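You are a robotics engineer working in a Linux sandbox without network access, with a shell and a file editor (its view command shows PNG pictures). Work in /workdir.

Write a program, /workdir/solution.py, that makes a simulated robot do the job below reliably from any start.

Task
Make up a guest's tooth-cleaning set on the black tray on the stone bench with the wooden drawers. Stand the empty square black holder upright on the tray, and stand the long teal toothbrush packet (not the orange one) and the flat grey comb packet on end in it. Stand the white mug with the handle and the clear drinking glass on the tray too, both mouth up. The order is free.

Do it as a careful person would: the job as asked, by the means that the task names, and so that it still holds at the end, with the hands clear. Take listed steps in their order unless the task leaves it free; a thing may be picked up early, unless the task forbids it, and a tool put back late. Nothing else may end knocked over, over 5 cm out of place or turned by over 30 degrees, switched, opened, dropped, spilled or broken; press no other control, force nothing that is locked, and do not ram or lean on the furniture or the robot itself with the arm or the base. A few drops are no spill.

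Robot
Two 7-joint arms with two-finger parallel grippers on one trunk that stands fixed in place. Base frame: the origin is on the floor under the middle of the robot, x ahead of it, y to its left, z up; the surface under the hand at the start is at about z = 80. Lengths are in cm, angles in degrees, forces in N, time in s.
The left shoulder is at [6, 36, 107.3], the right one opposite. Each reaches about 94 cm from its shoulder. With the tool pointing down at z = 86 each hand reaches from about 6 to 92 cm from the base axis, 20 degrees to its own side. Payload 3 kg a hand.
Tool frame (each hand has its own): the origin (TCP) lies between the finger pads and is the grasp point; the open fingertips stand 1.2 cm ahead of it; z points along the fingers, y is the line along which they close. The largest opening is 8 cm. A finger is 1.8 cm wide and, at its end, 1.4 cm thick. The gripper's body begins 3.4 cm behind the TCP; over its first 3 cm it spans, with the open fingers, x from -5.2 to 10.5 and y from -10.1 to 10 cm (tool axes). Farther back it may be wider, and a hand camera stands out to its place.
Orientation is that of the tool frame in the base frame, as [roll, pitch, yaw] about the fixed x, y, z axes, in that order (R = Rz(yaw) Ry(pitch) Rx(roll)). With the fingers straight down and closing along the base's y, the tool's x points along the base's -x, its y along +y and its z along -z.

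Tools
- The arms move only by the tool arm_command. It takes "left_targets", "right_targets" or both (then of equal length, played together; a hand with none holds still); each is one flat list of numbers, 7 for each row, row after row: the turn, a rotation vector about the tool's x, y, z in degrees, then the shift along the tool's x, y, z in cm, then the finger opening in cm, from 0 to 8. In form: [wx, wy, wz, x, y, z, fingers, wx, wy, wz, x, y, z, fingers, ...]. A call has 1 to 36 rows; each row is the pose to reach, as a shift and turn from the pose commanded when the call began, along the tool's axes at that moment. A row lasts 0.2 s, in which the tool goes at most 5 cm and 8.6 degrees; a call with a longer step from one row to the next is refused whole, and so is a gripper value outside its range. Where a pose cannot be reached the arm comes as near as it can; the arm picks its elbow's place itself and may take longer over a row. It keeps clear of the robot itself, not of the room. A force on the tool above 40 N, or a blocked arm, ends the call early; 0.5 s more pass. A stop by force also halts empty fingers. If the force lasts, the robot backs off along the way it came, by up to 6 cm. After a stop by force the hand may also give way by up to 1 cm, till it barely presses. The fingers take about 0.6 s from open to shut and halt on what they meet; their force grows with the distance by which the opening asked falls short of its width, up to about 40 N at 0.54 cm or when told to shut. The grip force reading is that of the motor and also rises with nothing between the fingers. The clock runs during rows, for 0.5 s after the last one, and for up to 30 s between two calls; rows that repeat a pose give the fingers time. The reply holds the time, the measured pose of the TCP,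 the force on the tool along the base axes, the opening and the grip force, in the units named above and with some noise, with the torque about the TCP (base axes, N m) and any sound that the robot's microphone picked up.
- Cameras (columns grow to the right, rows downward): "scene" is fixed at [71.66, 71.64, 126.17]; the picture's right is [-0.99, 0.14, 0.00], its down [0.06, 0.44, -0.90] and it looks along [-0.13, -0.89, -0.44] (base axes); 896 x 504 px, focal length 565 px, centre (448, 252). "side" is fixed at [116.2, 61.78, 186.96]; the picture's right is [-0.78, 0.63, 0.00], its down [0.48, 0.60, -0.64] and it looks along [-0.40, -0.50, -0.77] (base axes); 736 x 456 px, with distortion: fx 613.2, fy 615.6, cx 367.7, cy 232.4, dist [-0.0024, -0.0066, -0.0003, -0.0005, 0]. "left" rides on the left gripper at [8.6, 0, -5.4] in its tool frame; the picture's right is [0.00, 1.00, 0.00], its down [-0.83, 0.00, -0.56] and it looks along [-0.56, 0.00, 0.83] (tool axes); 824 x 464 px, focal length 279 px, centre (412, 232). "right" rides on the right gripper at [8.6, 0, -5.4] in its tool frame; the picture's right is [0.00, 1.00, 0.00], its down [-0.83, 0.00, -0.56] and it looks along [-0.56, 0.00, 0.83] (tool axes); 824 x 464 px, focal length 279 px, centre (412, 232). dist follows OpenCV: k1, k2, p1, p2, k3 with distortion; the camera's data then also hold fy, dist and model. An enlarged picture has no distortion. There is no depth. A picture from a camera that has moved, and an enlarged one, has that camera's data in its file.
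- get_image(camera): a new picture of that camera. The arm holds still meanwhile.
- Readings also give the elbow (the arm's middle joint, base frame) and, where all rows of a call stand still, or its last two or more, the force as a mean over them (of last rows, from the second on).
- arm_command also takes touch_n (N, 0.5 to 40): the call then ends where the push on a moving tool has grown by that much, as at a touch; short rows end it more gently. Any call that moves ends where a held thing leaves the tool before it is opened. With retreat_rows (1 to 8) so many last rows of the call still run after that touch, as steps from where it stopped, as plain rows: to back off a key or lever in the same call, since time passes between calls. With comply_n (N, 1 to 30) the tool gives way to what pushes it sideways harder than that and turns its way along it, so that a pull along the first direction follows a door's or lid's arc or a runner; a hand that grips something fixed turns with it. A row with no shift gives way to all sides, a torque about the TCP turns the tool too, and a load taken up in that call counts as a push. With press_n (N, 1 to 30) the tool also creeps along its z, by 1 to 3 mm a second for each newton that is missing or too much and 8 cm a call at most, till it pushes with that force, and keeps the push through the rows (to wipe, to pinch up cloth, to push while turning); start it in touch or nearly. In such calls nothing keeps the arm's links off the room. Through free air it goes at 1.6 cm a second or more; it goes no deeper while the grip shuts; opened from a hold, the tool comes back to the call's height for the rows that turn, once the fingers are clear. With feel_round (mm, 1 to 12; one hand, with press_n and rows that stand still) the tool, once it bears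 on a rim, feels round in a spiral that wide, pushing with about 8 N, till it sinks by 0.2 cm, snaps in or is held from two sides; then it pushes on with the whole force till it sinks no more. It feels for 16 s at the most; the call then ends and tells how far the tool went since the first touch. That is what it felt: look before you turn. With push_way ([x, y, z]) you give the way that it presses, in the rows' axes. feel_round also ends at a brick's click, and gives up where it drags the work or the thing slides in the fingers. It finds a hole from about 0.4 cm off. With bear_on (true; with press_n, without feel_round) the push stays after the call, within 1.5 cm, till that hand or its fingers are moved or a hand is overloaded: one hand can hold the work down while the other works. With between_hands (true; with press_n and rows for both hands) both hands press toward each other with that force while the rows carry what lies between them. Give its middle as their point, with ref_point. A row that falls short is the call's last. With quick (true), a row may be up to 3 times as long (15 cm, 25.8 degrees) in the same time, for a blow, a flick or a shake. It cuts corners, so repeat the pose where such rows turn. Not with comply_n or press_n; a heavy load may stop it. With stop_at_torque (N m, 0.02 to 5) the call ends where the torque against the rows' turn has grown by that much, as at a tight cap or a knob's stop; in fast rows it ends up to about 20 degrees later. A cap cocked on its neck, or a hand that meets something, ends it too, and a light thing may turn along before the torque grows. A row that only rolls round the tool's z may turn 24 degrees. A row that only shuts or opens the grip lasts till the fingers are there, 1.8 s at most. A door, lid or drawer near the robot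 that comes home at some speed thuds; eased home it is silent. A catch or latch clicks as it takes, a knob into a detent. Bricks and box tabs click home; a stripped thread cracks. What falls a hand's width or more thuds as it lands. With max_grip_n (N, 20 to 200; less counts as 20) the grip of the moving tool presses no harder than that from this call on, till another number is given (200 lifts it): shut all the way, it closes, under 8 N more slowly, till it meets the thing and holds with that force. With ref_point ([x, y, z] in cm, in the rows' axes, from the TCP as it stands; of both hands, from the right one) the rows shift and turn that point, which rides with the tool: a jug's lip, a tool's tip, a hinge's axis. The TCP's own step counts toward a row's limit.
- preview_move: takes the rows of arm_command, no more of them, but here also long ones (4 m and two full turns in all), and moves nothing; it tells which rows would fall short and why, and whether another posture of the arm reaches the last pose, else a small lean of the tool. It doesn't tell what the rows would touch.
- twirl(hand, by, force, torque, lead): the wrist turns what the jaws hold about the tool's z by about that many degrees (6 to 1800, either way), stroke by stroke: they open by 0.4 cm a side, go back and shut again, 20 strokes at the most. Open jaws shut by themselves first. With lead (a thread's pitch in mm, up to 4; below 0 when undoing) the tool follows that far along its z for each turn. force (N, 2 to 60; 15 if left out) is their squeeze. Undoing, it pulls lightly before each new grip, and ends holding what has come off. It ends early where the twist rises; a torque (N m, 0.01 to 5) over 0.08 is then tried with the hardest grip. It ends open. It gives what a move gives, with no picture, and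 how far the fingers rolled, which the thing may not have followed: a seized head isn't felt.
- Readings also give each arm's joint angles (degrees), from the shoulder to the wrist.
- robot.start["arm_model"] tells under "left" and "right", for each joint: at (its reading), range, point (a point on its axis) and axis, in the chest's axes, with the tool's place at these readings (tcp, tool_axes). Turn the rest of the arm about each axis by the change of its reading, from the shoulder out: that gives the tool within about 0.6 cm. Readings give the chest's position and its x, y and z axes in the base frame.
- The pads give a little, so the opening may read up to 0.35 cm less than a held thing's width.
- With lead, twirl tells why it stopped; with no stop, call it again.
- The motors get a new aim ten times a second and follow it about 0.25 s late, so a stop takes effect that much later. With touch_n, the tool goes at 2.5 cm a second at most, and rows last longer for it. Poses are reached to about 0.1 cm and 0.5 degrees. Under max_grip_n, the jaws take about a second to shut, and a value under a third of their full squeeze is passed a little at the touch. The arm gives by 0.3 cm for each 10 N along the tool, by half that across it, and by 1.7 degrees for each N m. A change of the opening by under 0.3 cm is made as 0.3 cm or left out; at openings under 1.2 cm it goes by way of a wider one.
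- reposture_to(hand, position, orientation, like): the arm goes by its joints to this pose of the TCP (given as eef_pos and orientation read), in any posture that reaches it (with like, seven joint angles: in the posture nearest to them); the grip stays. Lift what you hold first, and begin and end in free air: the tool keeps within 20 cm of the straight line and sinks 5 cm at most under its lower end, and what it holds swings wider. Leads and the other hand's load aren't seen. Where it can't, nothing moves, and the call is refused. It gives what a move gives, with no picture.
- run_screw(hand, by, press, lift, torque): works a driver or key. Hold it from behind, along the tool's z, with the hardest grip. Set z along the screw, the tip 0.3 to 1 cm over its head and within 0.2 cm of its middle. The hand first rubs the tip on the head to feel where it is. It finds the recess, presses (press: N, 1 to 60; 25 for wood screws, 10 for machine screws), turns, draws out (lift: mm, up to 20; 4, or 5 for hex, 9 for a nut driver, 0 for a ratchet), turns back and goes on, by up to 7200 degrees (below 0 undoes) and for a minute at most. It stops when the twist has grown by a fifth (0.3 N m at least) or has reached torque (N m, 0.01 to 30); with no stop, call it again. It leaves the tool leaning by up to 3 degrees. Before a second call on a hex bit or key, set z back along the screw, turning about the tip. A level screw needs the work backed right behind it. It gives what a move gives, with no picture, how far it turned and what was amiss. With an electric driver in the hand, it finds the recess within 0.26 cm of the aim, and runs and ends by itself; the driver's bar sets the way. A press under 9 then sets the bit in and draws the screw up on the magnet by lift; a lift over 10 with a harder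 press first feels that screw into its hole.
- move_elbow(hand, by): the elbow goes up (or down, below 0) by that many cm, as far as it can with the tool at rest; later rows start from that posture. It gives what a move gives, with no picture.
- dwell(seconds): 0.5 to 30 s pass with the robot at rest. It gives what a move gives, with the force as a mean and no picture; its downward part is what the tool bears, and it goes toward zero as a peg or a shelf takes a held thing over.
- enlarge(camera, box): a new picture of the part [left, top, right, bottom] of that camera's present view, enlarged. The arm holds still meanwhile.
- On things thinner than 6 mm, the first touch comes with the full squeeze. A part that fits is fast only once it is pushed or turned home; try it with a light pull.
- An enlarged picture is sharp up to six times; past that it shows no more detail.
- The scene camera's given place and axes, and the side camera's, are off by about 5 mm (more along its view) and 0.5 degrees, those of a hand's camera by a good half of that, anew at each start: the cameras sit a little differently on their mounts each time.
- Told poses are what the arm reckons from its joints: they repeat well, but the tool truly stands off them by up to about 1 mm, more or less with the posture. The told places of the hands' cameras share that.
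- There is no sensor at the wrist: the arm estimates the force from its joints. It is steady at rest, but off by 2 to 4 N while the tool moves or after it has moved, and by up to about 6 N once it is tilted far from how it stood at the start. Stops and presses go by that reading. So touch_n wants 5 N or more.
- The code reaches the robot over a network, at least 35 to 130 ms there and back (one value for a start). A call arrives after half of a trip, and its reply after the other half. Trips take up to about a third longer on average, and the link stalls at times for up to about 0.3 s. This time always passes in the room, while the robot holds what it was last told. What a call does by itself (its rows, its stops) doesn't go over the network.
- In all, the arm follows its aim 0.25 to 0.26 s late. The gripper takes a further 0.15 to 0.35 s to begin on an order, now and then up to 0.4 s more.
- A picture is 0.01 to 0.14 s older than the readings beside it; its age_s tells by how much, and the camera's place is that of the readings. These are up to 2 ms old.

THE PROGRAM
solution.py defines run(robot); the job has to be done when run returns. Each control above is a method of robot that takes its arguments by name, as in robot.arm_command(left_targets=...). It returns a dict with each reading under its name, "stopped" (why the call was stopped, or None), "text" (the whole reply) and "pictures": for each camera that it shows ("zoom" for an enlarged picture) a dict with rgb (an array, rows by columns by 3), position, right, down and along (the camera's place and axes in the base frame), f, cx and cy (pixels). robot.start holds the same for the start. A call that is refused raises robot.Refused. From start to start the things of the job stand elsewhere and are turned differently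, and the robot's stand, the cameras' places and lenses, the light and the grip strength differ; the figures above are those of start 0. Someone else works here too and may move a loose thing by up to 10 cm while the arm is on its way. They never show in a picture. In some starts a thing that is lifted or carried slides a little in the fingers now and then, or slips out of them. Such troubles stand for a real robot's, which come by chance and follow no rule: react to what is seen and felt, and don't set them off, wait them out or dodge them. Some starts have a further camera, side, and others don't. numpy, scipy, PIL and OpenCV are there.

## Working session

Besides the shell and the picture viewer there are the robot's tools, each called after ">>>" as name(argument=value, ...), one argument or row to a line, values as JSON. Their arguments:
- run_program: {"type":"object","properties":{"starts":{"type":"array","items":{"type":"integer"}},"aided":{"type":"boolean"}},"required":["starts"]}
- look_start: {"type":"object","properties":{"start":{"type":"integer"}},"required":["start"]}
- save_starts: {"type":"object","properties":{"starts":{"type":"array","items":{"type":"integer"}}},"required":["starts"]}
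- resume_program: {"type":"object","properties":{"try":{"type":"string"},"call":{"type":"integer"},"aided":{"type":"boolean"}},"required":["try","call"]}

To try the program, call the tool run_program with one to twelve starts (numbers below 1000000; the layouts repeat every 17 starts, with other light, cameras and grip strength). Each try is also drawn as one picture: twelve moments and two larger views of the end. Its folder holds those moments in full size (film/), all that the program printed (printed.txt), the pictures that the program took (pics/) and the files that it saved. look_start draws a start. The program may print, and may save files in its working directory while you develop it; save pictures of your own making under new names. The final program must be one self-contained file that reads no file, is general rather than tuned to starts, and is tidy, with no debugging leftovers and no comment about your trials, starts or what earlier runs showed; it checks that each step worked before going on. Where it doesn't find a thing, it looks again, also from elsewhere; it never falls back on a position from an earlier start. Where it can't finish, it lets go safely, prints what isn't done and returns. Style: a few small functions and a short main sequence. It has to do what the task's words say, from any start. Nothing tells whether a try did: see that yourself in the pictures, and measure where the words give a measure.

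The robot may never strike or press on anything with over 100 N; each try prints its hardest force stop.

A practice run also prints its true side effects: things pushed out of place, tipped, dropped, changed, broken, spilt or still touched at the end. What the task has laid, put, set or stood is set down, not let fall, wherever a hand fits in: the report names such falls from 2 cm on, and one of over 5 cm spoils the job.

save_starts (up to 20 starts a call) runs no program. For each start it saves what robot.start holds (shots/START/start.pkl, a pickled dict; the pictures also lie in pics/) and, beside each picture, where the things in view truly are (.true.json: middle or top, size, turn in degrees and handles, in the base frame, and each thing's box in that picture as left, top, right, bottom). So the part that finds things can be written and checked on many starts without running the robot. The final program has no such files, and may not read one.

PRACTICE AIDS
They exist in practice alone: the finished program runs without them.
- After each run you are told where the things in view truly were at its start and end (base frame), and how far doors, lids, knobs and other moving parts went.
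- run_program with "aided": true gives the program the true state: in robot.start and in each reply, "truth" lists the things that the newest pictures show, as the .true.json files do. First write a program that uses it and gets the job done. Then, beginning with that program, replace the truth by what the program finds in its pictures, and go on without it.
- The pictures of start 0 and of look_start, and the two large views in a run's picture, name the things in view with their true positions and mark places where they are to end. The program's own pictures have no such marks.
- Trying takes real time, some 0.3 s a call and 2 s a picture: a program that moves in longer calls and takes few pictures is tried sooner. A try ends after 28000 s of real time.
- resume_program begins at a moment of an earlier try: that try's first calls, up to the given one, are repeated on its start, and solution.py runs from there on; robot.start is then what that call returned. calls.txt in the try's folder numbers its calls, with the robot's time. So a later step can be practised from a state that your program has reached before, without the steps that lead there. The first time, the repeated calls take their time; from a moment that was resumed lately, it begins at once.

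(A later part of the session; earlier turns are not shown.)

```bash
cd /workdir; cat solution.py | sed -n 330,660p
```

```text
    def colours_of(self, tone):
        bench, shown = self.sample(tone, self.project(grid(np.arange(58, 85), np.arange(-50, 50), [BENCH])))
        bench = bench[shown * bench[:, 1] >= np.median(bench[shown > 0, 1])] if shown.any() else tone[0]
        red, green, blue = parts(tone - np.median(bench, 0))
        return cv2.GaussianBlur(np.dstack([green, green - red, blue - green]), (0, 0), 1.5)

    def pixels(self, rays):
        return self.centre + self.focal * (rays[..., 0] + 1j * rays[..., 1]) / np.maximum(rays[..., 2], 0.1)

    def project(self, points):
        return self.pixels((points - self.origin) @ self.axes)

    def sample(self, image, pixels):
        rows = np.clip(pixels.imag + 0.5, 0, len(image) - 1).astype(int)
        cols = np.clip(pixels.real + 0.5, 0, image.shape[1] - 1).astype(int)
        return image[rows, cols], self.open[rows, cols]

    def edge_fit(self, outline, places, blur):
        """How well the picture's edges run along the outline at these places, and how much of it shows."""
        turn = np.swapaxes(axes(places), -1, -2) @ self.axes
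        rays = outline[:, :3] @ turn + (places[..., None, :3] - self.origin) @ self.axes
        along, facing = outline[:, 3:6] @ turn, ((outline[:, 6:9] @ turn) * rays).sum(-1) <= 0
        aside, radius = np.cross(along, rays), outline[:, 9]
        rays += aside * (radius / np.sqrt(np.maximum(norm(aside) ** 2 - radius ** 2, 1)))[..., None]
        pixels = self.pixels(rays)
        direction = self.pixels(rays + 0.001 * along) - pixels + 1e-9
        found, shown = self.sample(self.edges[blur], pixels)
        agreement = -(found * direction.conj() / direction).real
        return np.array([(agreement * shown * facing).mean(-1), (shown * facing).mean(-1)])

    def colour_fit(self, points, colour, tolerance):
        seen, shown = self.sample(self.colours, self.project(points))
        likeness = 1 / (1 + norm((seen - colour) / tolerance) ** 4)
        return np.array([(likeness * shown).mean(-1), shown.mean(-1)])

    def bare(self, points):
        """Where the plain top of the bench shows."""
        busy, _ = self.sample(cv2.GaussianBlur(abs(self.edges[1]), (0, 0), 4), self.project(points))
        return (self.colour_fit(points[..., None, :], *COLOUR['bench'])[0] > 0.5) & (busy < 0.06)


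def pooled(fits):
    """The mean fit over what the views show; lower where they show little."""
    total, shown = sum(fits)
    return total / (shown + 0.15)


def colour_match(views, thing, places):
    if thing.colour is None:
        return np.ones(places.shape[:-1])
    points = to_base(places, thing.core)
    return pooled(view.colour_fit(points, *thing.colour) for view in views)


def match(views, thing, places, blur):
    edges = pooled(view.edge_fit(thing.outline, places, blur) for view in views)
    return edges * (0.25 + 0.75 * colour_match(views, thing, places))


def refine(views, thing, places, spread):
    """Climb from each place to the best match near it; returns the places and their matches."""
    for blur, scale in zip(BLURS, (1, 0.6, 0.4, 0.25, 0.15, 0.1, 0.05)):
        trials = places[:, None] + RNG.normal(size=(len(places), 40, 6)) * spread * scale
        trials[:, 0] = places
        scores = match(views, thing, trials, blur)
        places = trials[range(len(places)), scores.argmax(1)]
    return places, scores.max(1)


def likeliest(views, thing, places, apart=2.5):
    """A few of the places, well apart, that match best at a coarse look."""
    colours = colour_match(views, thing, places)
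    best = np.argsort(-colours)[:4000]
    places, chosen = places[best], []
    scores = match(views, thing, places, BLURS[0]) * np.sqrt(colours[best])
    for _ in range(8):
        chosen.append(places[scores.argmax()])
        scores[norm(places[:, :3] - chosen[-1][:3]) < apart] = -1
    return np.array(chosen)


def with_handle(views, places):
    """Turn a mug's places to where its handle shows; a handle that should show and doesn't counts against."""
    outline, turns = model('mug').outline, spun(places[:, None], np.arange(0, 360, 6))
    agreement, shown = sum(view.edge_fit(outline[outline[:, 0] > 4.5], turns, 1) for view in views)
    return turns[range(len(places)), (agreement - 0.08 * shown).argmax(1)]


def fitted(views, name, places, spread):
    """The best matches of a thing near some of these places, as pairs of place and match."""
    thing = model(name)
    places, _ = refine(views, thing, places, spread)
    if name == 'mug':
        places = with_handle(views, places)
    if name == 'holder':
        places = np.vstack([places, spun(places, 90)])
    return list(zip(*refine(views, thing, places, spread / 2)))


def camera_shift(hand, picture):
    """How far the camera sits from its told place, judging by where it sees the open fingers."""
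    view, pads = View(picture, hand), Model(np.array(pads_outline()), None, None)
    view.open[:] = 1
    tool = np.r_[hand.pose[:4], 180 - hand.pose[4], 0]
    places = likeliest([view], pads, tool + grid(*[np.arange(-0.9, 1, 0.15)] * 3, [0], [0], [0]), apart=0.25)
    places, scores = refine([view], pads, places, np.array([0.12, 0.12, 0.12, 0, 0, 0]))
    return (tool - places[scores.argmax()])[:3] @ hand.axes


def tip_at(name, slant):
    """Where in the tool frame the far end of a packet is that hangs in the fingers at that slant."""
    along, across = parts((SIZE[name][0] - END_GRIP) * heading(slant))
    return columns(-along, 0, across + END_AHEAD[name])


def hanging_slant(view, hand, name):
    """The held packet's slant, from where it ends against the black holder under it; or None."""
    slants = END_TILT + np.arange(-12, 26, 0.25)
    strips = tip_at(name, slants)[:, None] + grid([0], np.linspace(-0.35, 0.35, 15), [-0.35]) * SIZE[name]
    colours, _ = view.sample(view.colours, view.project(to_base(hand.pose, strips)))
    tint, span = ((0, 2, 0), 12) if name == 'toothbrush' else ((1, -2, 0), len(slants))  # teal end, or grey all along
    signal = colours.mean(1) @ tint
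    steps = [signal[i + 2:i + span].min() - signal[i - 5:i - 1].max() for i in range(5, len(slants) - 12)]
    return slants[5 + np.argmax(steps)] if max(steps) > 0.3 else None


# ---------------------------------------------------------------- what stands where

def spread(name):
    """How far a thing's place is varied when it is fitted to the pictures."""
    return np.array([0.8, 0.8, 0, {'glass': 0, 'holder': 10}.get(name, 4), 0, 0])


def yaws_of(name):
    return [0] if name in CUPS else np.arange(0, 180, 15 if name == 'holder' else 6)


def outside(name, place, points):
    """How far the points are from the thing, seen from above; negative inside it."""
    local = turned(points[..., :2] - place[:2], -place[3])
    if name in CUPS:
        handle = norm(np.maximum(abs(local - (5.6, 0)) - (1.4, 0), 0)) - 0.7
        return np.minimum(norm(local) - SIZE[name][0] / 2, handle if name == 'mug' else np.inf)
    beyond = abs(local) - np.array(SIZE[name][:2]) / 2
    return norm(np.maximum(beyond, 0)) + np.minimum(beyond.max(-1), 0)


def best_choice(options):
    """From each list of places and matches one place or None: the best matches that are not in each other's way."""
    def apart(choice):
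        places = [place for place, _ in choice if place is not None]
        return all(norm(a[:2] - b[:2]) > 6 for a, b in combinations(places, 2))

    choices = filter(apart, product(*[found + [(None, FOUND)] for found in options]))
    return [place for place, _ in max(choices, key=lambda choice: sum(score for _, score in choice))]


class Scene:
    """The things' places and the free parts of the bench, as the hands' cameras have shown them."""

    cells = grid(np.arange(40, 112), np.arange(-80, 60), [BENCH]).reshape(72, 140, 3)

    def __init__(self, hands):
        self.hands, self.places, self.standing, self.slots = hands, {}, set(), {}
        self.attempts, self.alarms = Counter(), Counter()

    def survey(self, view=None):
        """Look over the bench, from further stations too if something is missing."""
        hand, known, views = self.hands['right'], self.places, [view] if view else []
        self.hands['left'].park()
        hand.opening = 8.0
        for stations in STATIONS:
            for station in stations:
                hand.travel(station)
                views.append(hand.look())
            self.find_all(views, known)
            if len(self.places) == len(SIZE):
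                break

    def find_all(self, views, known):
        """Find the bench's front and right end, the things on it, and what else is in the way."""
        bare = ndimage.binary_opening(np.any([view.bare(self.cells) for view in views], 0), np.ones((3, 3)))
        self.front = self.cells[np.argmax(bare.sum(1) > 25), 0, 0] - 1
        self.end = self.cells[0, np.argmax(bare.sum(0) > 8), 1] - 1
        self.places = {}
        for names in ('tray',), VESSELS, ('toothbrush',), ('comb',):
            places = best_choice([self.candidates(views, name, known.get(name)) for name in names])
            self.places.update((name, place) for name, place in zip(names, places) if place is not None)
        if 'tray' in self.places and 'tray' in known:
            self.places['tray'][3] = known['tray'][3] + wrap(self.places['tray'][3] - known['tray'][3], 180)
        self.standing = {name for name in PACKETS if name in self.places and self.places[name][4] < -45}
        away = np.min([outside(name, place, self.cells) for name, place in self.places.items()], 0, initial=99)
        in_front = self.cells[..., 0] <= self.front + 27
        self.to_other = ndimage.distance_transform_edt(bare | (away < 2.5)) - 0.5
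        self.to_back_row = ndimage.distance_transform_edt(bare | (away < 3.8) | in_front) - 0.5

    def settled(self, name, x, y, yaw):
        """Places of a thing that rests on the bench or, where the tray is, on that."""
        over_tray = 'tray' in self.places and outside('tray', self.places['tray'], columns(x, y)) < 0
        return resting(name, x, y, yaw, TRAY_FLOOR * over_tray)

    def candidates(self, views, name, before):
        """Where the thing may be, each place with its match; where it is expected it has a head start."""
        found = self.at_rest(views, name, before)
        if name in PACKETS:
            inside = self.in_holder(views, name) if 'holder' in self.places else []
            return found + [(place, score + HEAD_START * (name in self.standing)) for place, score in inside]
        if name in VESSELS and 'tray' in self.places:
            found += self.on_rim(views, name)
        if before is None:
            return found
        return [(place, score + HEAD_START / (1 + norm(place[:2] - before[:2]) ** 3 / 4)) for place, score in found]

    def at_rest(self, views, name, before):
        """The places, with their matches, at which the thing may rest flat on the bench or the tray."""
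        step = 1 if name in CUPS else 1.5
        area = grid(np.arange(self.front + 1, self.front + 34, step), np.arange(self.end + 1, 45, step), yaws_of(name))
        places = likeliest(views, model(name), self.settled(name, *area.T))
        if before is not None:
            places = np.vstack([places, self.settled(name, *before[[0, 1, 3]])])
        return fitted(views, name, places, spread(name))

    def on_rim(self, views, name):
        """The places, with their matches, at which the vessel may lean on the tray's rim."""
        tray = self.places['tray']
        x, y, yaw, slope = grid(np.arange(-20, 21), np.arange(-15, 16), yaws_of(name), [-24, -14, 20]).T
        xy = columns(x, y)
        outward = np.sign(xy) * (abs(xy) > np.array(SIZE['tray'][:2]) / 2 - 5)
        places = columns(*(tray[:2] + turned(xy, tray[3])).T, BENCH + 1.2 + SIZE[name][2] / 2, yaw,
                         *turned(slope[:, None] * outward, tray[3] - yaw).T)
        places = likeliest(views, model(name), places[outward.any(1)])
        found = fitted(views, name, places, spread(name) + (0, 0, 0.3, 0, 4, 4))
        return [(place, score - 0.04) for place, score in found if 10 < norm(place[4:]) < 40]

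    def in_holder(self, views, name):
        """The places, with their matches, at which the packet may be standing in the holder."""
        holder, length, thing = self.places['holder'], SIZE[name][0], model(name, standing=True)
        foot, aside, yaw, ahead, left = grid(np.arange(-3, 4, 1.5), [-1.5, 0, 1.5], [0, 90],
                                             np.arange(-35, 36, 5), np.arange(-12, 13, 6)).T
        places = columns(*(holder[:2] + turned(columns(foot, aside), holder[3] + yaw)).T,
                         holder[2] - SIZE['holder'][2] / 2 + WALL['holder'], holder[3] + yaw, ahead - 90, left)
        places[:, :3] += length / 2 * axes(places)[..., 0]
        places = likeliest(views, thing, places, apart=1.5)
        for scale in (1, 0.5):
            places, scores = refine(views, thing, places, np.array([0.6, 0.6, 0.2, 8, 3, 3]) * scale)
        inside = outside('holder', holder, to_base(places, [[SIZE['holder'][2] - length / 2, 0, 0]])[:, 0]) < 0.3
        return list(zip(places[inside], scores[inside]))

    def seen_again(self, view, name, doubt=0.04):
        """The thing's place in this view, or None if it has moved; each alarm makes the next need more proof."""
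        thing, before = model(name), self.places[name]
        shifts = np.arange(-12, 12.1, 1.5)
        around = before + grid(shifts, shifts, [0], np.arange(-3, 4) * 2 * spread(name)[3], [0], [0])
        free = norm(around[:, :2] - before[:2]) > 2
        for other in set(self.places) - {name, 'tray'} if name != 'tray' else ():
            free &= outside(other, self.places[other], around) > 0
        _, elsewhere = refine([view], thing, likeliest([view], thing, around[free]), spread(name) * 0.6)
        places, scores = refine([view], thing, np.array([before] * 4), spread(name) * 0.4)
        moved = elsewhere.max() > scores.max() + doubt * (1 + self.alarms[name])
        self.alarms[name] += moved
        return None if moved else places[scores.argmax()]

    def on_tray(self, name):
        if name not in self.places or 'tray' not in self.places or self.places[name][4:].any():
            return False
        base = to_base(self.places[name], footprint(name))
        return outside('tray', self.places['tray'], base[norm(base[:, :2] - self.places[name][:2]) < 6]).max() < -0.4

    def left_to_do(self):
        done = self.standing | set(filter(self.on_tray, VESSELS))
        return [name for name in VESSELS + PACKETS if name not in done]

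    def off_slot(self, name):
        tray = self.places['tray']
        return norm(tray[:2] + turned(self.slots[name], tray[3]) - self.places[name][:2]) > 1.5

    def variety(self, name, shape):
        """Chance terms for merits, so that a thing which has taken several attempts is tried another way."""
        return RNG.normal(size=shape) * 0.5 * max(0, self.attempts[name] - 1)

    def distances(self, points, skip):
        """For each thing, how far the points are from it and how high it reaches."""
        for name, place in self.places.items():
            if name in self.standing:
                yield norm(points[..., :2] - place[:2]) - 4, BENCH + SIZE[name][0] + 1
            elif name != skip:
                yield outside(name, place, points), place[2] + SIZE[name][2] / 2

    def look_up(self, table, points):
        return ndimage.map_coordinates(table, parts(points[..., :2] - self.cells[0, 0, :2]), order=1, mode='nearest')

    def gap(self, points, skip):
        """The least room between each set of points and the things, the back row and the walls."""
        obstacles = [*self.distances(points, skip), (self.look_up(self.to_back_row, points), BENCH + 9)]
        gaps = [np.maximum(distance, 2 * (points[..., 2] - top)) for distance, top in obstacles]
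        return np.min(gaps + [self.front + 45 - points[..., 0], points[..., 1] - self.end + 11], 0).min(-1)

    def bare_room(self, points, skip):
        """How much bare bench lies round each set of points."""
        to_things = [distance for distance, _ in self.distances(points, skip)]
        return np.min(to_things + [self.look_up(self.to_other, points)], 0).min(-1)



# ---------------------------------------------------------------- planning

def wall_grasps(place, name):
    """Poses that pinch a vessel's wall from above, each with a merit."""
    length, width, height = SIZE[name]
    around = {'holder': np.arange(0, 360, 90), 'mug': np.arange(45, 316, 15), 'glass': np.arange(0, 360, 15)}[name]
    around, flip, tilt = grid(around, np.arange(-810, 811, 180), [0, 12, -12, 24, -24, 36, -36]).T
    radius = np.where(around % 180 == 0, length, width) / 2 - WALL[name] / 2
    slant, yaw = np.radians(abs(tilt)), place[3] + around + flip
    depth = np.minimum(1.4, 3.4 / np.cos(slant) - 4.3 * np.tan(slant) - 0.4)
    points = to_base(place, columns(*(radius * heading(around).T), height / 2 - depth))
    return columns(*points.T, yaw, tilt - lean(place, yaw)), -abs(tilt) / 10 - abs(lean(place, yaw + 90)) / 2


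def edge_grasps(place, name, offsets, tilt):
    """Poses that take a flat packet by its long edges, low or, beside a thinner thing, high up."""
    height = SIZE[name][2]
    offset, flip, lift = grid(offsets, np.arange(-720, 721, 180), [0.15, 0.7] if height > 1 else [0.15]).T
    x, y = (place[:2] + offset[:, None] * heading(place[3] + flip)).T
    tip = 1.2 * np.cos(np.radians(tilt)) + 0.9 * np.sin(np.radians(tilt))
    poses = columns(x, y, place[2] - height / 2 + lift + tip, place[3] + flip, tilt)
    return poses, -abs(offset) / 8 - lift


def opening_for(name):
    return SIZE[name][1] + 1.6 if name in PACKETS else PINCH_OPENING
```

```bash
cd /workdir; cat solution.py | sed -n 660,975p
```

```text
    return SIZE[name][1] + 1.6 if name in PACKETS else PINCH_OPENING


def pose_merit(scene, name, side, poses):
    """Room and reach that the open hand has at these poses; minus infinity where they are too little."""
    body = scene.gap(to_base(poses, hand_points()), name)
    tips = scene.gap(to_base(poses, hand_points(opening_for(name))), name)
    reach = np.minimum(spare_reach(side, poses), spare_reach(side, raised(poses, 9)))
    merit = np.minimum(body, 3) / 2 + np.minimum(tips, 1.2) * 2 + np.minimum(reach, 3) / 3 - abs(poses[..., 3]) / 200
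    return np.where((body > 0.6) & (tips > 0.2) & (reach > 0), merit + scene.variety(name, merit.shape), -np.inf)


def best_first(options, merits, count):
    order = np.argsort(-merits)[:count]
    return options[order[np.isfinite(merits[order])]], merits[order[np.isfinite(merits[order])]]


def find_route(scene, name, side, grasp, start, goal, height):
    """The shortest clear way, as places of the thing, at that height over the bench; or None."""
    count = 300
    ends = np.array([start, goal])
    ends[:, 2], ends[:, 4:] = BENCH + height + SIZE[name][2] / 2, 0
    share = np.sort(RNG.uniform(size=(count, 2, 1)), axis=1)
    detour = RNG.normal(size=(count, 2, 6)) * np.linspace(0, 1, count)[:, None, None] * (12, 12, 0, 30, 0, 0)
    ways = np.tile(ends[[0, 0, 1, 1]], (count, 1, 1))
    ways[:, 1:3] = ends[0] + share * (ends[1] - ends[0]) + detour
    places = sampled(ways, 12)
    poses = carried(grasp, start, places)
    room = scene.gap(np.concatenate([to_base(places, footprint(name)), to_base(poses, hand_points())], -2), name)
    from_ends = norm((places[..., None, :4] - ends[:, :4]) * (1, 1, 0, 0.1))
    wanted = np.minimum(2.0, (room[0, [0, -1]] - 0.3 + 0.15 * from_ends).min(-1))
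    over_bench = places[..., 0] >= min(scene.front + 6, *ends[:, 0]) - 0.01
    clear = ((room >= wanted) & over_bench & (spare_reach(side, poses) > -0.5)).all(1)
    lengths = norm(np.diff(ways[..., :4], axis=1) * (1, 1, 0, 0.1)).sum(1)
    return ways[clear][lengths[clear].argmin()] if clear.any() else None


def plan_carry(scene, name, side, goals, goal_merits, height):
    """A grasp, a goal and the way between them for that hand; or None."""
    start = scene.places[name]
    offsets = np.linspace(-1, 1, 13) * (SIZE[name][0] / 2 - 2)
    grasps, merits = wall_grasps(start, name) if name in VESSELS else edge_grasps(start, name, offsets, 0)
    grasps, merits = best_first(grasps, merits + pose_merit(scene, name, side, grasps), 80)
    if not len(grasps) or not len(goals):
        return None
    period = 360 if name == 'mug' else 180
    goals = np.concatenate([goals + (0, 0, 0, turn, 0, 0) for turn in np.arange(-720, 721, period)])
    merit = np.resize(goal_merits, len(goals)) - abs(goals[:, 3] - start[3]) / 90
    goals, merit = best_first(goals, merit, 120)
    merit = merit + merits[:, None] + pose_merit(scene, name, side, carried(grasps[:, None], start, goals))
    pairs, _ = best_first(grid(range(len(grasps)), range(len(goals))).astype(int), merit.ravel(), 30)
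    for i, j in pairs[::6]:
        way = find_route(scene, name, side, grasps[i], start, goals[j], height)
        if way is not None:
            return grasps[i], way, goals[j]
    return None


def tip_poses(tip, targets):
    """Hand poses that bring a held packet's tip (tool frame) to targets (x, y, z, yaw, tilt)."""
    poses = np.array(targets, float)
    poses[..., :3] -= axes(poses) @ tip
    return poses


def insertion(scene, name, yaw, slant):
    """Hand poses that hold a packet upright: over the holder, inside it, by its wall, and on its floor.

    The first packet goes to the wall away from the hand and the second to the near one.
    """
    holder, upright = scene.places['holder'], slant - 90
    inside = SIZE['holder'][int(abs(wrap(yaw - holder[3], 180)) > 45)] / 2 - WALL['holder'] - SIZE[name][2] / 2
    side = 1 if scene.standing else -1
    middle, by_wall = holder[:2] + side * np.array([[inside - 1.6], [inside - WALL_GAP]]) * heading(yaw)
    leaning = upright - side * WALL_LEAN
    floor = holder[2] - SIZE['holder'][2] / 2 + WALL['holder']
    return tip_poses(tip_at(name, slant), [
        (*middle, floor + 11.5, yaw, upright), (*middle, floor + 6.5, yaw, upright),
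        (*by_wall, floor + 3, yaw, leaning), (*by_wall, floor, yaw, leaning)])


def arm_gap(scene, poses, skip):
    """Room round the gripper's body and the wrist behind it."""
    wrist = poses[..., :3] - WRIST * axes(poses)[..., 2]
    inward = SHOULDER['right'] - wrist
    wrist = raised(wrist + 7 * inward / norm(inward)[..., None], -11)
    under_wrist = wrist[..., None, :] + grid([-5, 0, 5], [-5, 0, 5], [0])
    return scene.gap(np.concatenate([to_base(poses, hand_points()), under_wrist], -2), skip)


def insertion_merit(scene, name, yaw):
    poses = insertion(scene, name, yaw, END_TILT)
    reach, room = spare_reach('right', poses).min(), arm_gap(scene, poses, name).min()
    across = abs(wrap(yaw - scene.places['holder'][3], 180)) > 45
    return min(reach, 4) / 2 + min(room, 3) + across - abs(yaw - 120) / 30 if reach > -0.5 and room > 0 else -np.inf


def insertion_yaw(scene):
    """From which side of the holder the right hand comes with the packets."""
    yaws = 120 + wrap(scene.places['holder'][3] - 120, 90) + np.array([0, -90, 90])
    return max(yaws, key=lambda yaw: insertion_merit(scene, 'toothbrush', yaw))


def swing_spots(scene, name, yaw):
    """Targets for an upright packet's tip, with merits: over bare bench, with the holder in the camera's view."""
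    away, bearing, askew = grid([14, 19, 24, 29], np.arange(50, 171, 15), [0, 30]).T
    x, y = (scene.places['holder'][:2] + away[:, None] * heading(bearing)).T
    spots = columns(x, y, BENCH + 3, bearing + askew, END_TILT - 90)
    bare = scene.bare_room(spots[:, None, :3], name)
    merits = np.minimum(bare, 10) - abs(away - 20) / 5 - abs(spots[:, 3] - yaw) / 15 + scene.variety(name, len(spots))
    return spots[bare > 3], merits[bare > 3]


def plan_standing(scene, name, place):
    """A grasp at the packet's end, the way to swing it upright and the way on to the holder; or None."""
    length, yaw = SIZE[name][0], insertion_yaw(scene)
    grasps, merits = edge_grasps(place, name, [END_GRIP - length / 2], END_TILT)
    merits = merits + pose_merit(scene, name, 'right', grasps) - abs(grasps[:, 3] - yaw) / 60
    spots, spot_merits = swing_spots(scene, name, yaw)
    entry = insertion(scene, name, yaw, END_TILT)[0] + np.r_[3 * heading(yaw), 0, 0, 0]
    for grasp in best_first(grasps, merits, 3 if len(spots) else 0)[0]:
        end = np.r_[place[:2] + length / 2 * heading(grasp[3]), place[2]]
        tip = (end - grasp[:3]) @ axes(grasp)
        swings = tip_poses(tip, lines(np.r_[raised(end, 3), grasp[3:]], spots, 12))
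        approaches = lines(raised(swings[:, -1], entry[2] - swings[0, -1, 2]), entry, 6)
        packet = to_base(swings, np.linspace(0, 1, 5)[:, None] * tip) - (0, 0, 1)
        room = np.minimum(scene.gap(packet, name) - 2, arm_gap(scene, swings, name)).min(1)
        reach = spare_reach('right', np.hstack([swings, approaches])).min(1)
        merit = spot_merits + np.minimum(room, 2) + np.minimum(reach, 3) - norm(spots[:, :2] - end[:2]) / 20
        usable = (room > 0.3) & (reach > -0.5)
        if usable.any():
            best = np.where(usable, merit, -np.inf).argmax()
            return grasp, swings[best], approaches[best]
    return None


def relay_spots(scene, name):
    """Bare places on the bench from which the right hand can do the rest, with their merits."""
    start = scene.places[name]
    yaws = np.arange(0, 180, 30) if name in PACKETS else [start[3]]
    spots = resting(name, *grid(np.arange(6, 30, 2) + scene.front, np.arange(-30, 24, 2), yaws).T)
    room, away = scene.bare_room(to_base(spots, footprint(name)), name), norm(spots[:, :2] - start[:2])
    too_far = np.maximum(norm(spots[:, :2] - SHOULDER['right'][:2]) - 70, 0)
    merits = np.minimum(room, 7) / 2 - too_far / 4 - away / 40
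    spots, merits = best_first(spots, np.where((room > 2.5) & (away > 3), merits, -np.inf), 150)
    if name in PACKETS:
        usable = list(islice((i for i, spot in enumerate(spots) if plan_standing(scene, name, spot)), 10))
        return spots[usable], merits[usable]
    return spots[:30], merits[:30]


def choose_slots(scene):
    """Zigzag places on the tray (in its frame): the holder nearest to the packets, no cup over the edge."""
    tray = scene.places['tray']

    def merit(slots):
        xy = tray[:2] + turned(slots, tray[3])
        return xy[0, 1] - 0.5 * xy[0, 0] - 3 * max(0, scene.front + 3 - xy[:, 0].min())

    slots = max((SLOTS * mirror for mirror in product((1, -1), repeat=2)), key=merit)
    nearer, farther = sorted(CUPS, key=lambda cup: norm(scene.places.get(cup, tray)[:2] - tray[:2]))
    return {nearer: slots[2], farther: slots[1], 'holder': slots[0]}


def slot_goals(scene, name):
    """The vessel's slot with every turn that keeps it inside the tray and off the others' slots."""
    tray = scene.places['tray']
    yaws = np.arange(0, 360, 10)
    goals = resting(name, *(tray[:2] + turned(scene.slots[name], tray[3])), yaws, TRAY_FLOOR)
    rim = turned(to_base(goals, footprint(name))[..., :2] - tray[:2], -tray[3])
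    inside = (np.array(SIZE['tray'][:2]) / 2 - 1 - abs(rim)).min((1, 2))
    others = np.array([slot for other, slot in scene.slots.items() if other != name])
    apart = norm(rim[:, :, None] - others).min((1, 2)) - 4.5
    merits = np.minimum(inside, 1.2) * 3 + np.minimum(apart, 2)
    if name == 'holder':
        merits -= abs(wrap(yaws - 30, 180)) / 40 + abs(wrap(yaws - 30, 90)) / 20
    return best_first(goals, np.where((inside > 0.3) & (apart > 0.5), merits, -np.inf), len(goals))


# ---------------------------------------------------------------- the steps

def take(scene, hand, name, grasp):
    """Come down on the thing, watching that it stays where it was, and shut the fingers on it."""
    hand.opening = opening_for(name)
    if not hand.travel(raised(grasp, 9 if name in VESSELS else 12)):
        return False
    place = scene.seen_again(hand.look(), name)
    if place is None:
        return False
    grasp, scene.places[name] = carried(grasp, scene.places[name], place), place
    close_by = grasp + np.r_[4.5 * axes(place)[:, 2], 0, 0]
    if not hand.move(close_by) or scene.seen_again(hand.look(), name) is None or hand.lower(grasp) > 0.5:
        return False
    hand.grip(0)
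    return hand.holding() and abs(hand.width - (WALL[name] if name in VESSELS else SIZE[name][1])) < 0.6


def put_back(hand, poses):
    """Take what the hand still holds back along the poses and set it down at the first."""
    if hand.holding():
        hand.move(*poses[max(1, norm(poses - hand.pose).argmin()):0:-1], step=2.0, turn=5)
    if hand.holding():
        hand.lower(poses[0])


def carry(scene, hand, name, grasp, way, goal):
    """Pick the thing up, carry it low along the way and set it down at the goal."""
    if take(scene, hand, name, grasp):
        grasp, start = hand.pose, scene.places[name]
        way[0, [0, 1, 3]] = start[[0, 1, 3]]
        poses = carried(grasp, start, way)
        arrived = hand.move(poses[0], step=1.0) and hand.move(*poses[1:], step=2.0, turn=5)
        if arrived and outside('tray', scene.places['tray'], goal) < 0:
            arrived = scene.seen_again(hand.look(), 'tray', doubt=0.12) is not None
        if arrived and hand.lower(raised(carried(grasp, start, goal), -0.2)) < 3.2:
            scene.places[name] = goal
        else:
            put_back(hand, np.vstack([grasp, sampled(poses, 4)]))
    hand.let_go(opening_for(name))


def insert(scene, hand, name):
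    """Lower the hanging packet into the holder, allowing for how it has turned in the fingers."""
    yaw, slant = insertion_yaw(scene), END_TILT
    for _ in range(4):
        if not hand.holding() or not hand.move(insertion(scene, name, yaw, slant)[0], step=2.0):
            return False
        seen = hanging_slant(hand.look(), hand, name)
        if seen is not None and abs(seen - slant) < 2:
            over, inside, leaning, down = insertion(scene, name, yaw, seen)
            if hand.move(over) and hand.lower(inside, step=0.5) < 0.6:
                hand.move(leaning, step=0.3, turn=1.5, touch_n=8)
                if hand.lower(raised(down, -0.3)) < 3:
                    return True
            hand.move(raised(hand.pose, over[2] - hand.pose[2]), step=1.5)
        slant = END_TILT if seen is None else seen
    return False


def stand_packet(scene, hand, name, grasp, swing, approach):
    """Take the packet by one end, swing it upright and stand it in the holder; gives a view of it there."""
    if take(scene, hand, name, grasp):
        poses = np.vstack([hand.pose, raised(hand.pose, 3), swing[1:], approach])
        if (hand.move(poses[1], step=1.0) and hand.move(*swing[1:], step=3.0)
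                and scene.seen_again(hand.look(), 'holder', doubt=0.08) is not None
                and hand.move(*approach, step=3.0) and insert(scene, hand, name)):
            scene.standing.add(name)
            hand.grip(opening_for(name))
            hand.move(hand.pose - np.r_[6 * hand.axes[:, 2], 0, 0], step=1.5)
            return hand.look()
        put_back(hand, poses)
    hand.let_go(opening_for(name))
    return None


def plan_step(scene, hands, names):
    """A step that finishes one of these things or brings it nearer, as a function and its arguments."""
    for height, name in product(CARRY_HEIGHTS, [name for name in names if name in scene.places]):
        if name in PACKETS:
            plan = plan_standing(scene, name, scene.places[name])
        else:
            plan = plan_carry(scene, name, 'right', *slot_goals(scene, name), height)
        if plan:
            return stand_packet if name in PACKETS else carry, hands['right'], name, plan
        if scene.attempts[name] > 3 and height < max(CARRY_HEIGHTS):
            continue
        spots = relay_spots(scene, name)
        for side in ('left', 'right'):
            plan = plan_carry(scene, name, side, *spots, height)
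            if plan:
                return carry, hands[side], name, plan
    return None


def next_step(scene, hands):
    """The vessels come first, each to its slot so that there is room for all; then the packets."""
    left, step = scene.left_to_do(), None
    if 'tray' in scene.places and set(left) & set(VESSELS):
        scene.slots = scene.slots or choose_slots(scene)
        step = plan_step(scene, hands, [name for name in scene.slots if name in left or scene.off_slot(name)])
    if not step and 'holder' not in left:
        step = plan_step(scene, hands, [name for name in left if name in PACKETS])
    return step


def make_up_set(scene, hands):
    scene.survey()
    for _ in range(MOST_STEPS):
        step = next_step(scene, hands)
        if not step and scene.left_to_do():
            scene.survey()
            step = next_step(scene, hands)
        if not step:
            break
        action, hand, name, plan = step
        scene.attempts[name] += 1
        hands['left' if hand.side == 'right' else 'right'].park()
        scene.survey(action(scene, hand, name, *plan))


def run(robot):
    hands = {side: Hand(robot, side) for side in SHOULDER}
    scene = Scene(hands)
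    try:
        make_up_set(scene, hands)
        for hand in hands.values():
            hand.park()
    except robot.Refused as reason:
        print('A move was refused:', reason)
        for hand in hands.values():
            if hand.holding():
                hand.lower(np.r_[hand.pose[:2], BENCH, hand.pose[3:]])
                hand.let_go(hand.width + 2)
    print('Not done: ' + ', '.join(scene.left_to_do()) if scene.left_to_do() else 'The set is made up.')
```

View /workdir/runs/023_start2001/film.png

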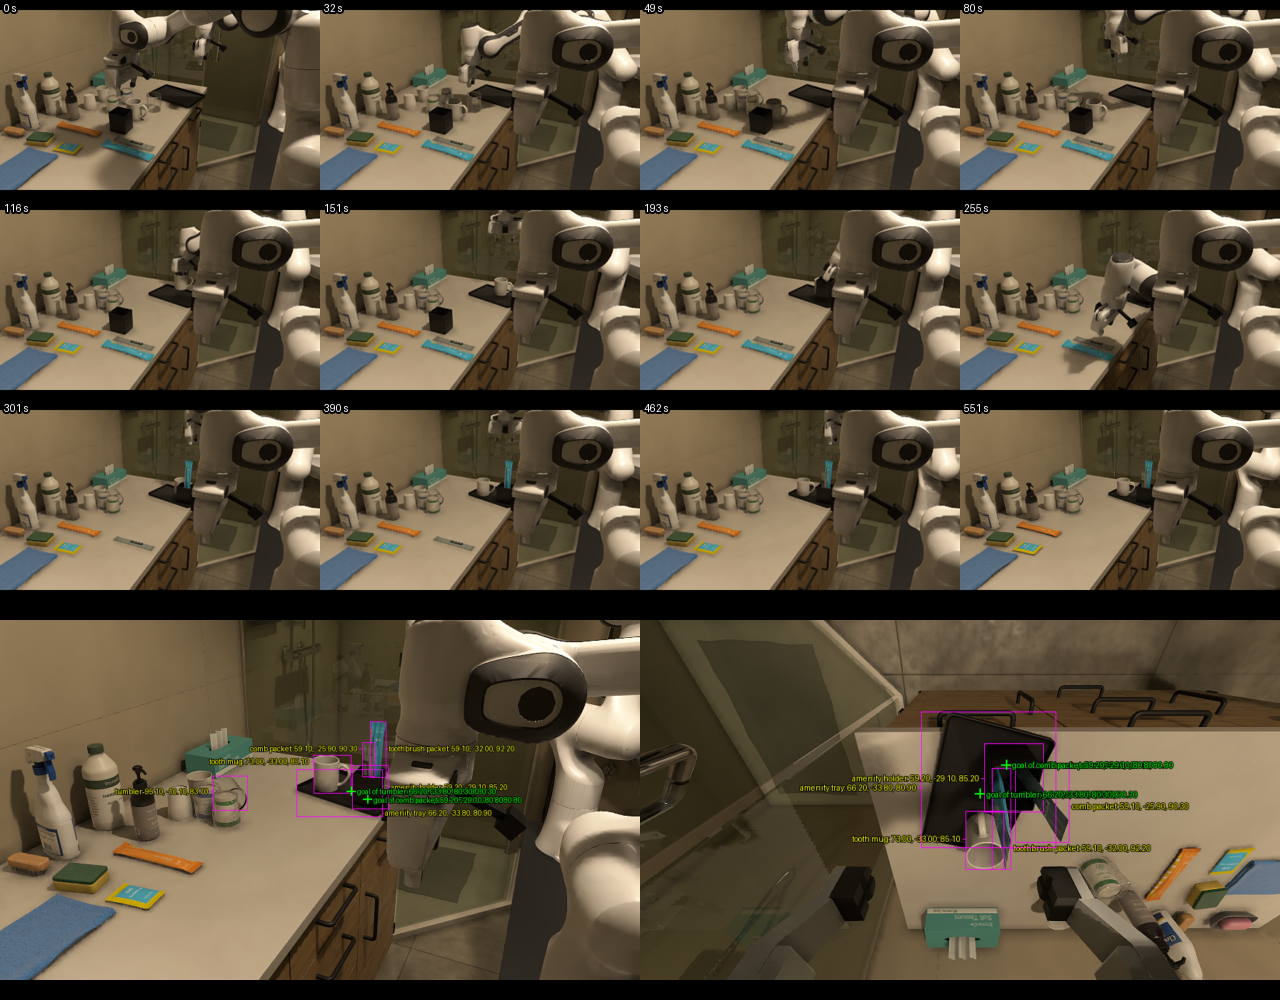

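```bash
cd /workdir; cut -c1-260 runs/023_start2001/calls.txt | sed -n 1,45p; ls runs/023_start2001/pics | head -40; cat runs/023_start2001/printed.txt
```

```text
1 3.7 s arm_command
2 6.4 s arm_command
3 6.5 s get_image
4 9.3 s arm_command
5 9.3 s get_image
6 12.2 s arm_command
7 12.3 s get_image
8 15.1 s arm_command
9 15.2 s get_image
10 18.6 s arm_command
11 18.7 s get_image
12 31.9 s arm_command
13 31.9 s get_image
14 33.2 s arm_command
15 33.2 s get_image
16 37.5 s arm_command
17 38.7 s arm_command
18 40.2 s arm_command
19 42.8 s arm_command
20 44.0 s arm_command
21 45.1 s arm_command
22 49.1 s arm_command
23 49.1 s get_image
24 52.0 s arm_command
25 52.0 s get_image
26 54.9 s arm_command
27 54.9 s get_image
28 57.7 s arm_command
29 57.8 s get_image
30 61.3 s arm_command
31 61.3 s get_image
32 72.3 s arm_command
33 72.3 s get_image
34 77.0 s arm_command
35 77.0 s get_image
36 79.9 s arm_command
37 79.9 s get_image
38 83.4 s arm_command
39 83.4 s get_image
40 102.8 s arm_command
41 102.8 s get_image
42 104.0 s arm_command
43 104.1 s get_image
44 108.6 s arm_command
45 109.8 s arm_command
000_left.json
000_left.png
000_right.json
000_right.png
000_scene.json
000_scene.png
000_side.json
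000_side.png
004_right.json
004_right.png
006_right.json
006_right.png
009_right.json
009_right.png
011_right.json
011_right.png
014_right.json
014_right.png
017_right.json
017_right.png
019_right.json
019_right.png
030_right.json
030_right.png
032_right.json
032_right.png
035_right.json
035_right.png
037_right.json
037_right.png
040_right.json
040_right.png
043_right.json
043_right.png
045_right.json
045_right.png
048_right.json
048_right.png
050_right.json
050_right.png
Not done: mug
```

```bash
cd /workdir; grep -n -i -E "stop|force|thud|block" runs/023_start2009/calls.txt | cut -c1-300 | head -30; ls dev; cat dev/mk.sh
```

```text
aided1.py
base.py
brief.sh
calib.py
cams.pkl
crop_held.py
data.py
ev_confirm.py
ev_global.py
ev_handle.py
ev_held.py
ev_recall.py
ev_slant.py
ev_stand.py
ev_survey.py
ev_tray.py
geo.py
harness.py
lst.py
m1.png
m2.png
mk.sh
mk_truth.sh
mont.py
mshow.py
old15
old19
old22
overlay.py
p1_head.py
p2_truth.py
p2a_vision.py
p2b_scene.py
p3_plan.py
p8_drop.py
p9_debug.py
show.py
slant_shots.pkl
slant_strips.pkl
t1.py
t10.py
t11.py
t12.py
t13.py
t2.py
t3.py
t4.py
t5.py
t6.py
t7.py
t8.py
t9.py
tile.py
vis.py
cd /workdir/dev; cat p1_head.py > ../solution.py; printf '\n\n' >> ../solution.py; cat p2a_vision.py >> ../solution.py; printf '\n\n' >> ../solution.py; cat p2b_scene.py >> ../solution.py; printf '\n\n' >> ../solution.py; cat p3_plan.py >> ../solution.py
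[ "$1" = clean ] || cat p9_debug.py >> ../solution.py
[ "$1" = drop ] && { echo "VICTIMS = $2" >> ../solution.py; cat p8_drop.py >> ../solution.py; }
true
```

```bash
cd /workdir; python3 -c "
from PIL import Image
import glob
p='runs/023_start2001/pics/'
n=['004','006','009','017','019','030']
W,H=824,464
im=Image.new('RGB',(W*2,H*3))
for i,k in enumerate(n):
    im.paste(Image.open(p+k+'_right.png'),(i%2*W,i//2*H))
im.save('/tmp/v.png')
"; cat dev/p9_debug.py; cat dev/brief.sh
```

```text
import pickle, time
NAMES = {'amenity holder': 'holder', 'amenity tray': 'tray', 'toothbrush packet': 'toothbrush', 'comb packet': 'comb', 'tooth mug': 'mug', 'tumbler': 'glass'}
LOG = open('log.txt', 'w'); SHOTS = []; TRUE = {}; RAW = {}; TAG = ['']; FRESH = set()
np.set_printoptions(precision=2, suppress=True, linewidth=200)
def log(*a): print(*a, file=LOG, flush=True)
def note(reply):
    seen = set()
    for t in reply.get('truth', []):
        n = NAMES.get(t['name'])
        if n and 'centre' in t:
            if n == 'toothbrush' and t['centre'][0] > 92: continue
            c, yaw = np.array(t['centre']), t['yaw']
            if n == 'mug': c[:2] -= 1.9 * heading(yaw)
            if n in ('tray', 'toothbrush', 'comb'): yaw += 90
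            TRUE[n] = np.r_[c, yaw, 0, 0]; RAW[n] = t; seen.add(n)
    return seen
_move, _next, _take, _find, _again, _slant, _lower, _survey, _run, _cs = Hand.move, next_step, take, Scene.find_all, Scene.seen_again, hanging_slant, Hand.lower, Scene.survey, run, camera_shift
def _look(self):
    import sys
    r = self.robot.get_image(camera=self.side); seen = note(r); FRESH.update(seen)
    pic = dict(r['pictures'][self.side]); pic['rgb'] = cv2.imencode('.png', pic['rgb'])[1]
    f = sys._getframe(1)
    SHOTS.append(dict(pic=pic, tag=f.f_code.co_name + ' ' + str(f.f_locals.get('name', '')), side=self.side, pose=self.pose, width=self.width, seen=seen, places=dict(TRUE), raw=dict(RAW), shift=self.camera_shift))
    return View(r['pictures'][self.side], self, self.camera_shift)
def _m(self, *way, **k):
    ok = _move(self, *way, **k)
    if not ok and 'as much as was asked' not in str(self.stopped): log('   move failed', self.side, self.pose.round(2), np.array(way[-1]).round(1), str(self.stopped)[:90], self.info)
    return ok
def _c(self, rows, **k):
    r = self.robot.arm_command(**{self.side + '_targets': np.ravel(rows).tolist()}, **k)
    self.time = r['time_s']
    if r['stopped'] and 'as much as was asked' not in str(r['stopped']) and 'left the tool' not in str(r['stopped']): log('   STOP', self.side, r['time_s'], r[self.side + '_eef_pos'], r[self.side + '_force'], np.array(rows).reshape(-1, 7)[-1], k, str(r['stopped'])[:200])
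    self.info = [l[:150] for l in r['text'].split('\n') if not l.startswith(('left_', 'right_', 'chest', 'time')) and 'joints allow' not in l and 'stopped in' not in l]
    self.read(r)
def next_step(scene, hands):
    t = time.time(); m = _next(scene, hands)
    if m: log('STEP', m[0].__name__, m[1].side, m[2], 'grasp', m[3][0].round(1), 'goal', (m[3][2] if m[0] is carry else m[3][1][-1]).round(1)[:5], 'z', m[3][1].ravel()[2].round(1), f'{time.time()-t:.1f}s')
    else: log('NO PLAN' if scene.left_to_do() else 'DONE', scene.left_to_do())
    return m
def take(scene, hand, name, grasp):
    ok = _take(scene, hand, name, grasp)
    log('   take', ok, hand.width, hand.time)
    return ok
def _f(self, views, known):
    t = time.time(); _find(self, views, known); o = []
    for n in SIZE:
        if n not in self.places: o.append(n[:2] + ' MISSING'); continue
        p = self.places[n]; th = model(n, True) if n in self.standing else model(n)
        s = f"{n[:2]}{'*' * (n in self.standing)} {match(views, th, p[None], 1)[0]:.2f}"
        if n in VESSELS and p[4:].any(): s += f" LEAN {norm(p[4:]):.0f}"
        if n in TRUE:
            d = norm(p[:2] - TRUE[n][:2]); e = abs(wrap(p[3] - TRUE[n][3], 360 if n == 'mug' else 180)) * (n != 'glass' and n not in self.standing)
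            s += f" {d:.1f}/{e:.0f}" + (' BAD' if d > (2 if n in self.standing else 1) or e > 20 else '') + (f" tilt {RAW[n]['tilt']}" if RAW[n]['tilt'] > 2 else '')
        else: s += f" {p[[0, 1, 3]].round(1)}"
        o.append(s)
    log('survey', len(SHOTS), self.front, self.end, ' | '.join(o), f'{time.time()-t:.1f}s')
SCORES = []; _refine = refine
def refine(*a):
    r = _refine(*a); SCORES.append(r[1].max()); return r
def _a(self, view, name, **k):
    del SCORES[:]; p = _again(self, view, name, **k); self.dbg = SCORES[::-1]
    log('   again', len(SHOTS) - 1, name, np.array(self.dbg), 'MOVED' if p is None else (p - TRUE[name])[:2] if name in TRUE else '')
    return p
def hanging_slant(view, hand, name):
    s = _slant(view, hand, name); log('   slant', len(SHOTS) - 1, s, RAW.get(name, {}).get('tilt'), hand.pose[4].round(1)); return s
def _l(self, pose, **k):
    r = _lower(self, pose, **k); log('   lower', round(r, 2)); return r
def camera_shift(hand, picture):
    s = _cs(hand, picture); log('shift', hand.side, s); return s
def run(robot):
    try: _run(robot)
    finally: pickle.dump(SHOTS, open('shots.pkl', 'wb'))
Hand.move, Hand.command, Hand.look, Hand.lower, Scene.find_all, Scene.seen_again = _m, _c, _look, _l, _f, _a
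#!/bin/sh
for d in /workdir/runs/$1*; do echo "== $(basename $d) steps $(grep -c STEP $d/log.txt) $(tail -1 $d/log.txt | cut -c1-60) $(grep survey $d/log.txt | tail -1 | grep -o 'tilt [0-9]*' | tr '\n' ' ')"; grep -E 'take False|NO PLAN|move failed|MOVED|MISSING|BAD|slant|lower ([1-9]|0\.[7-9])' $d/log.txt | grep -v -E 'slant [0-9]+ 1[2-5]\.' | head -${3:-8} | cut -c1-${2:-190}; done
```

View /tmp/v.png

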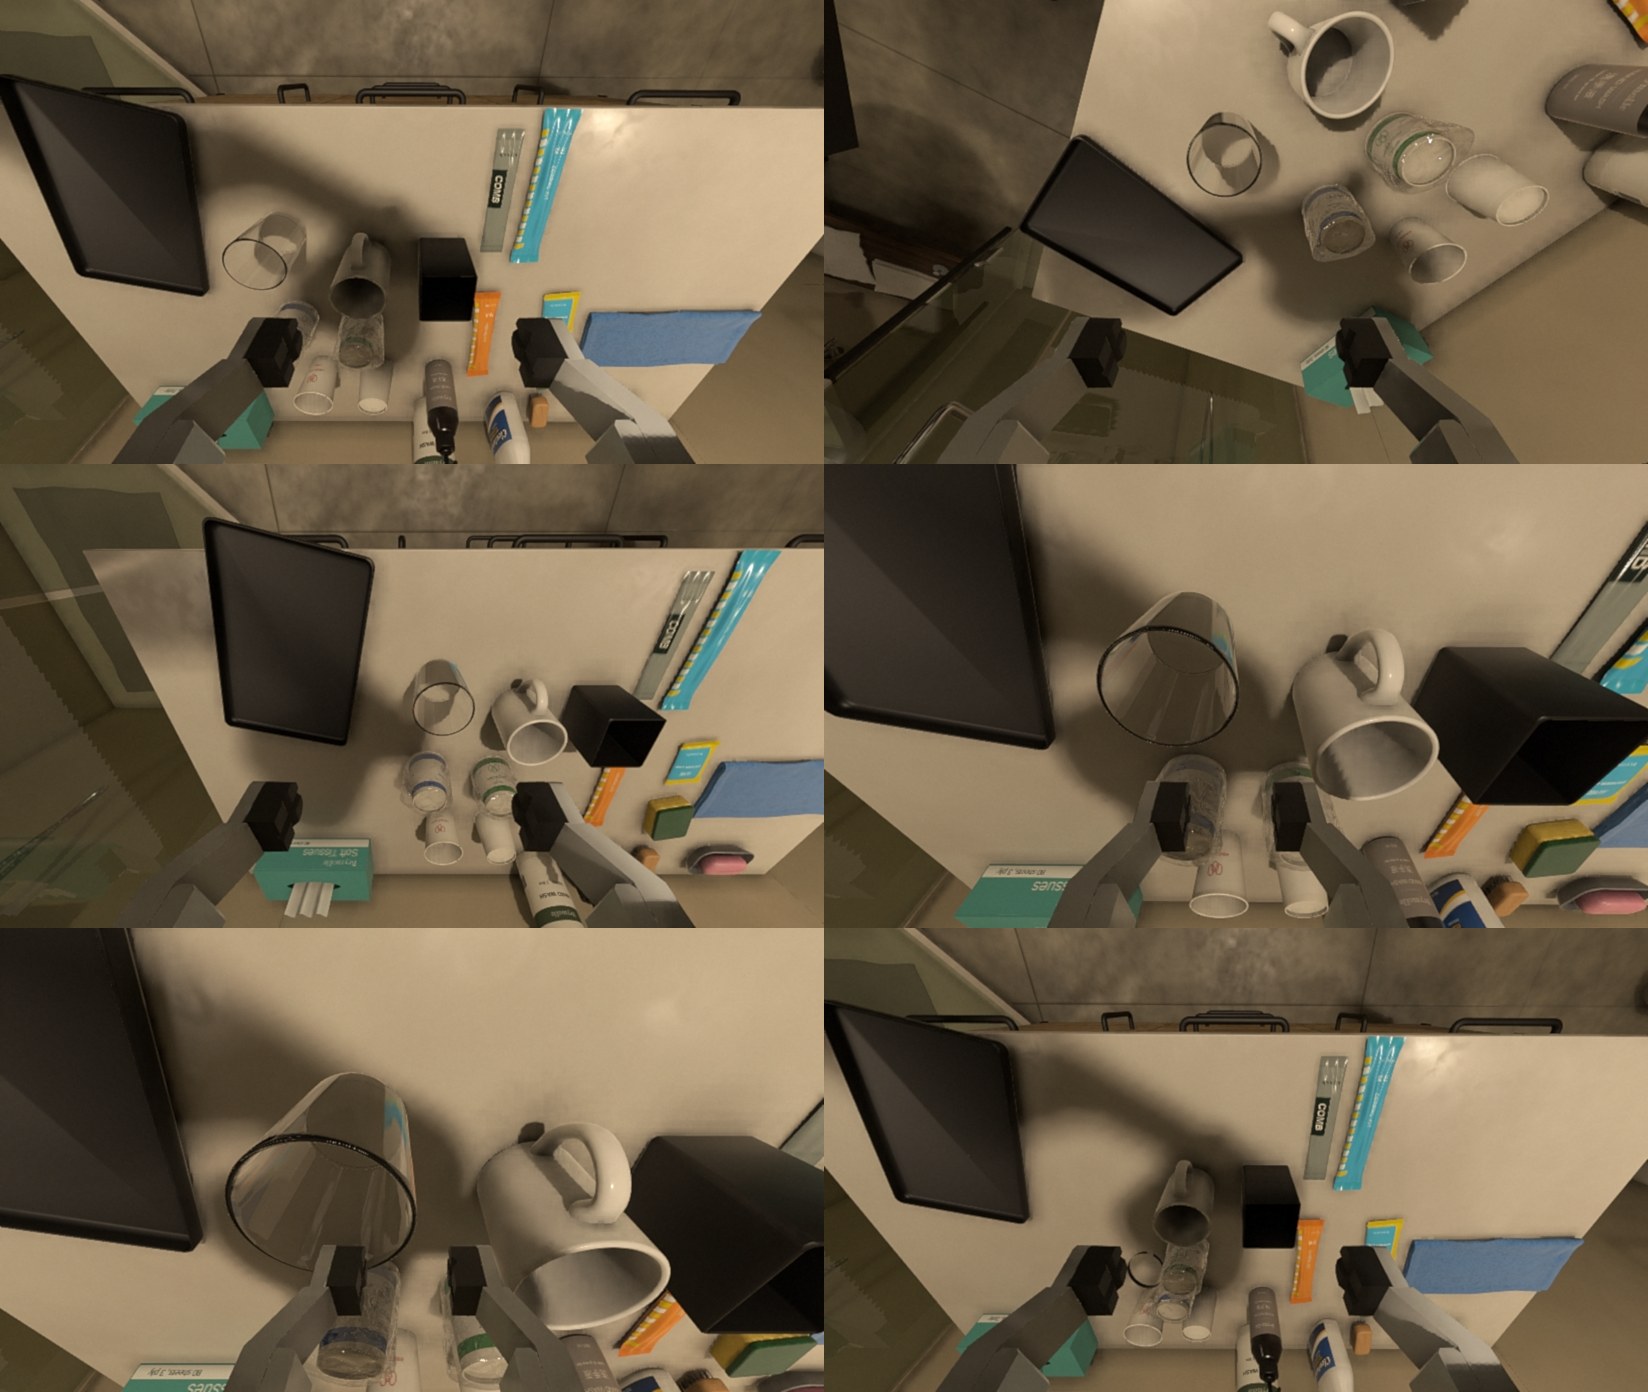

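```bash
cd /workdir/dev; sh mk.sh; wc -l ../solution.py
```

```text
1047 ../solution.py
```

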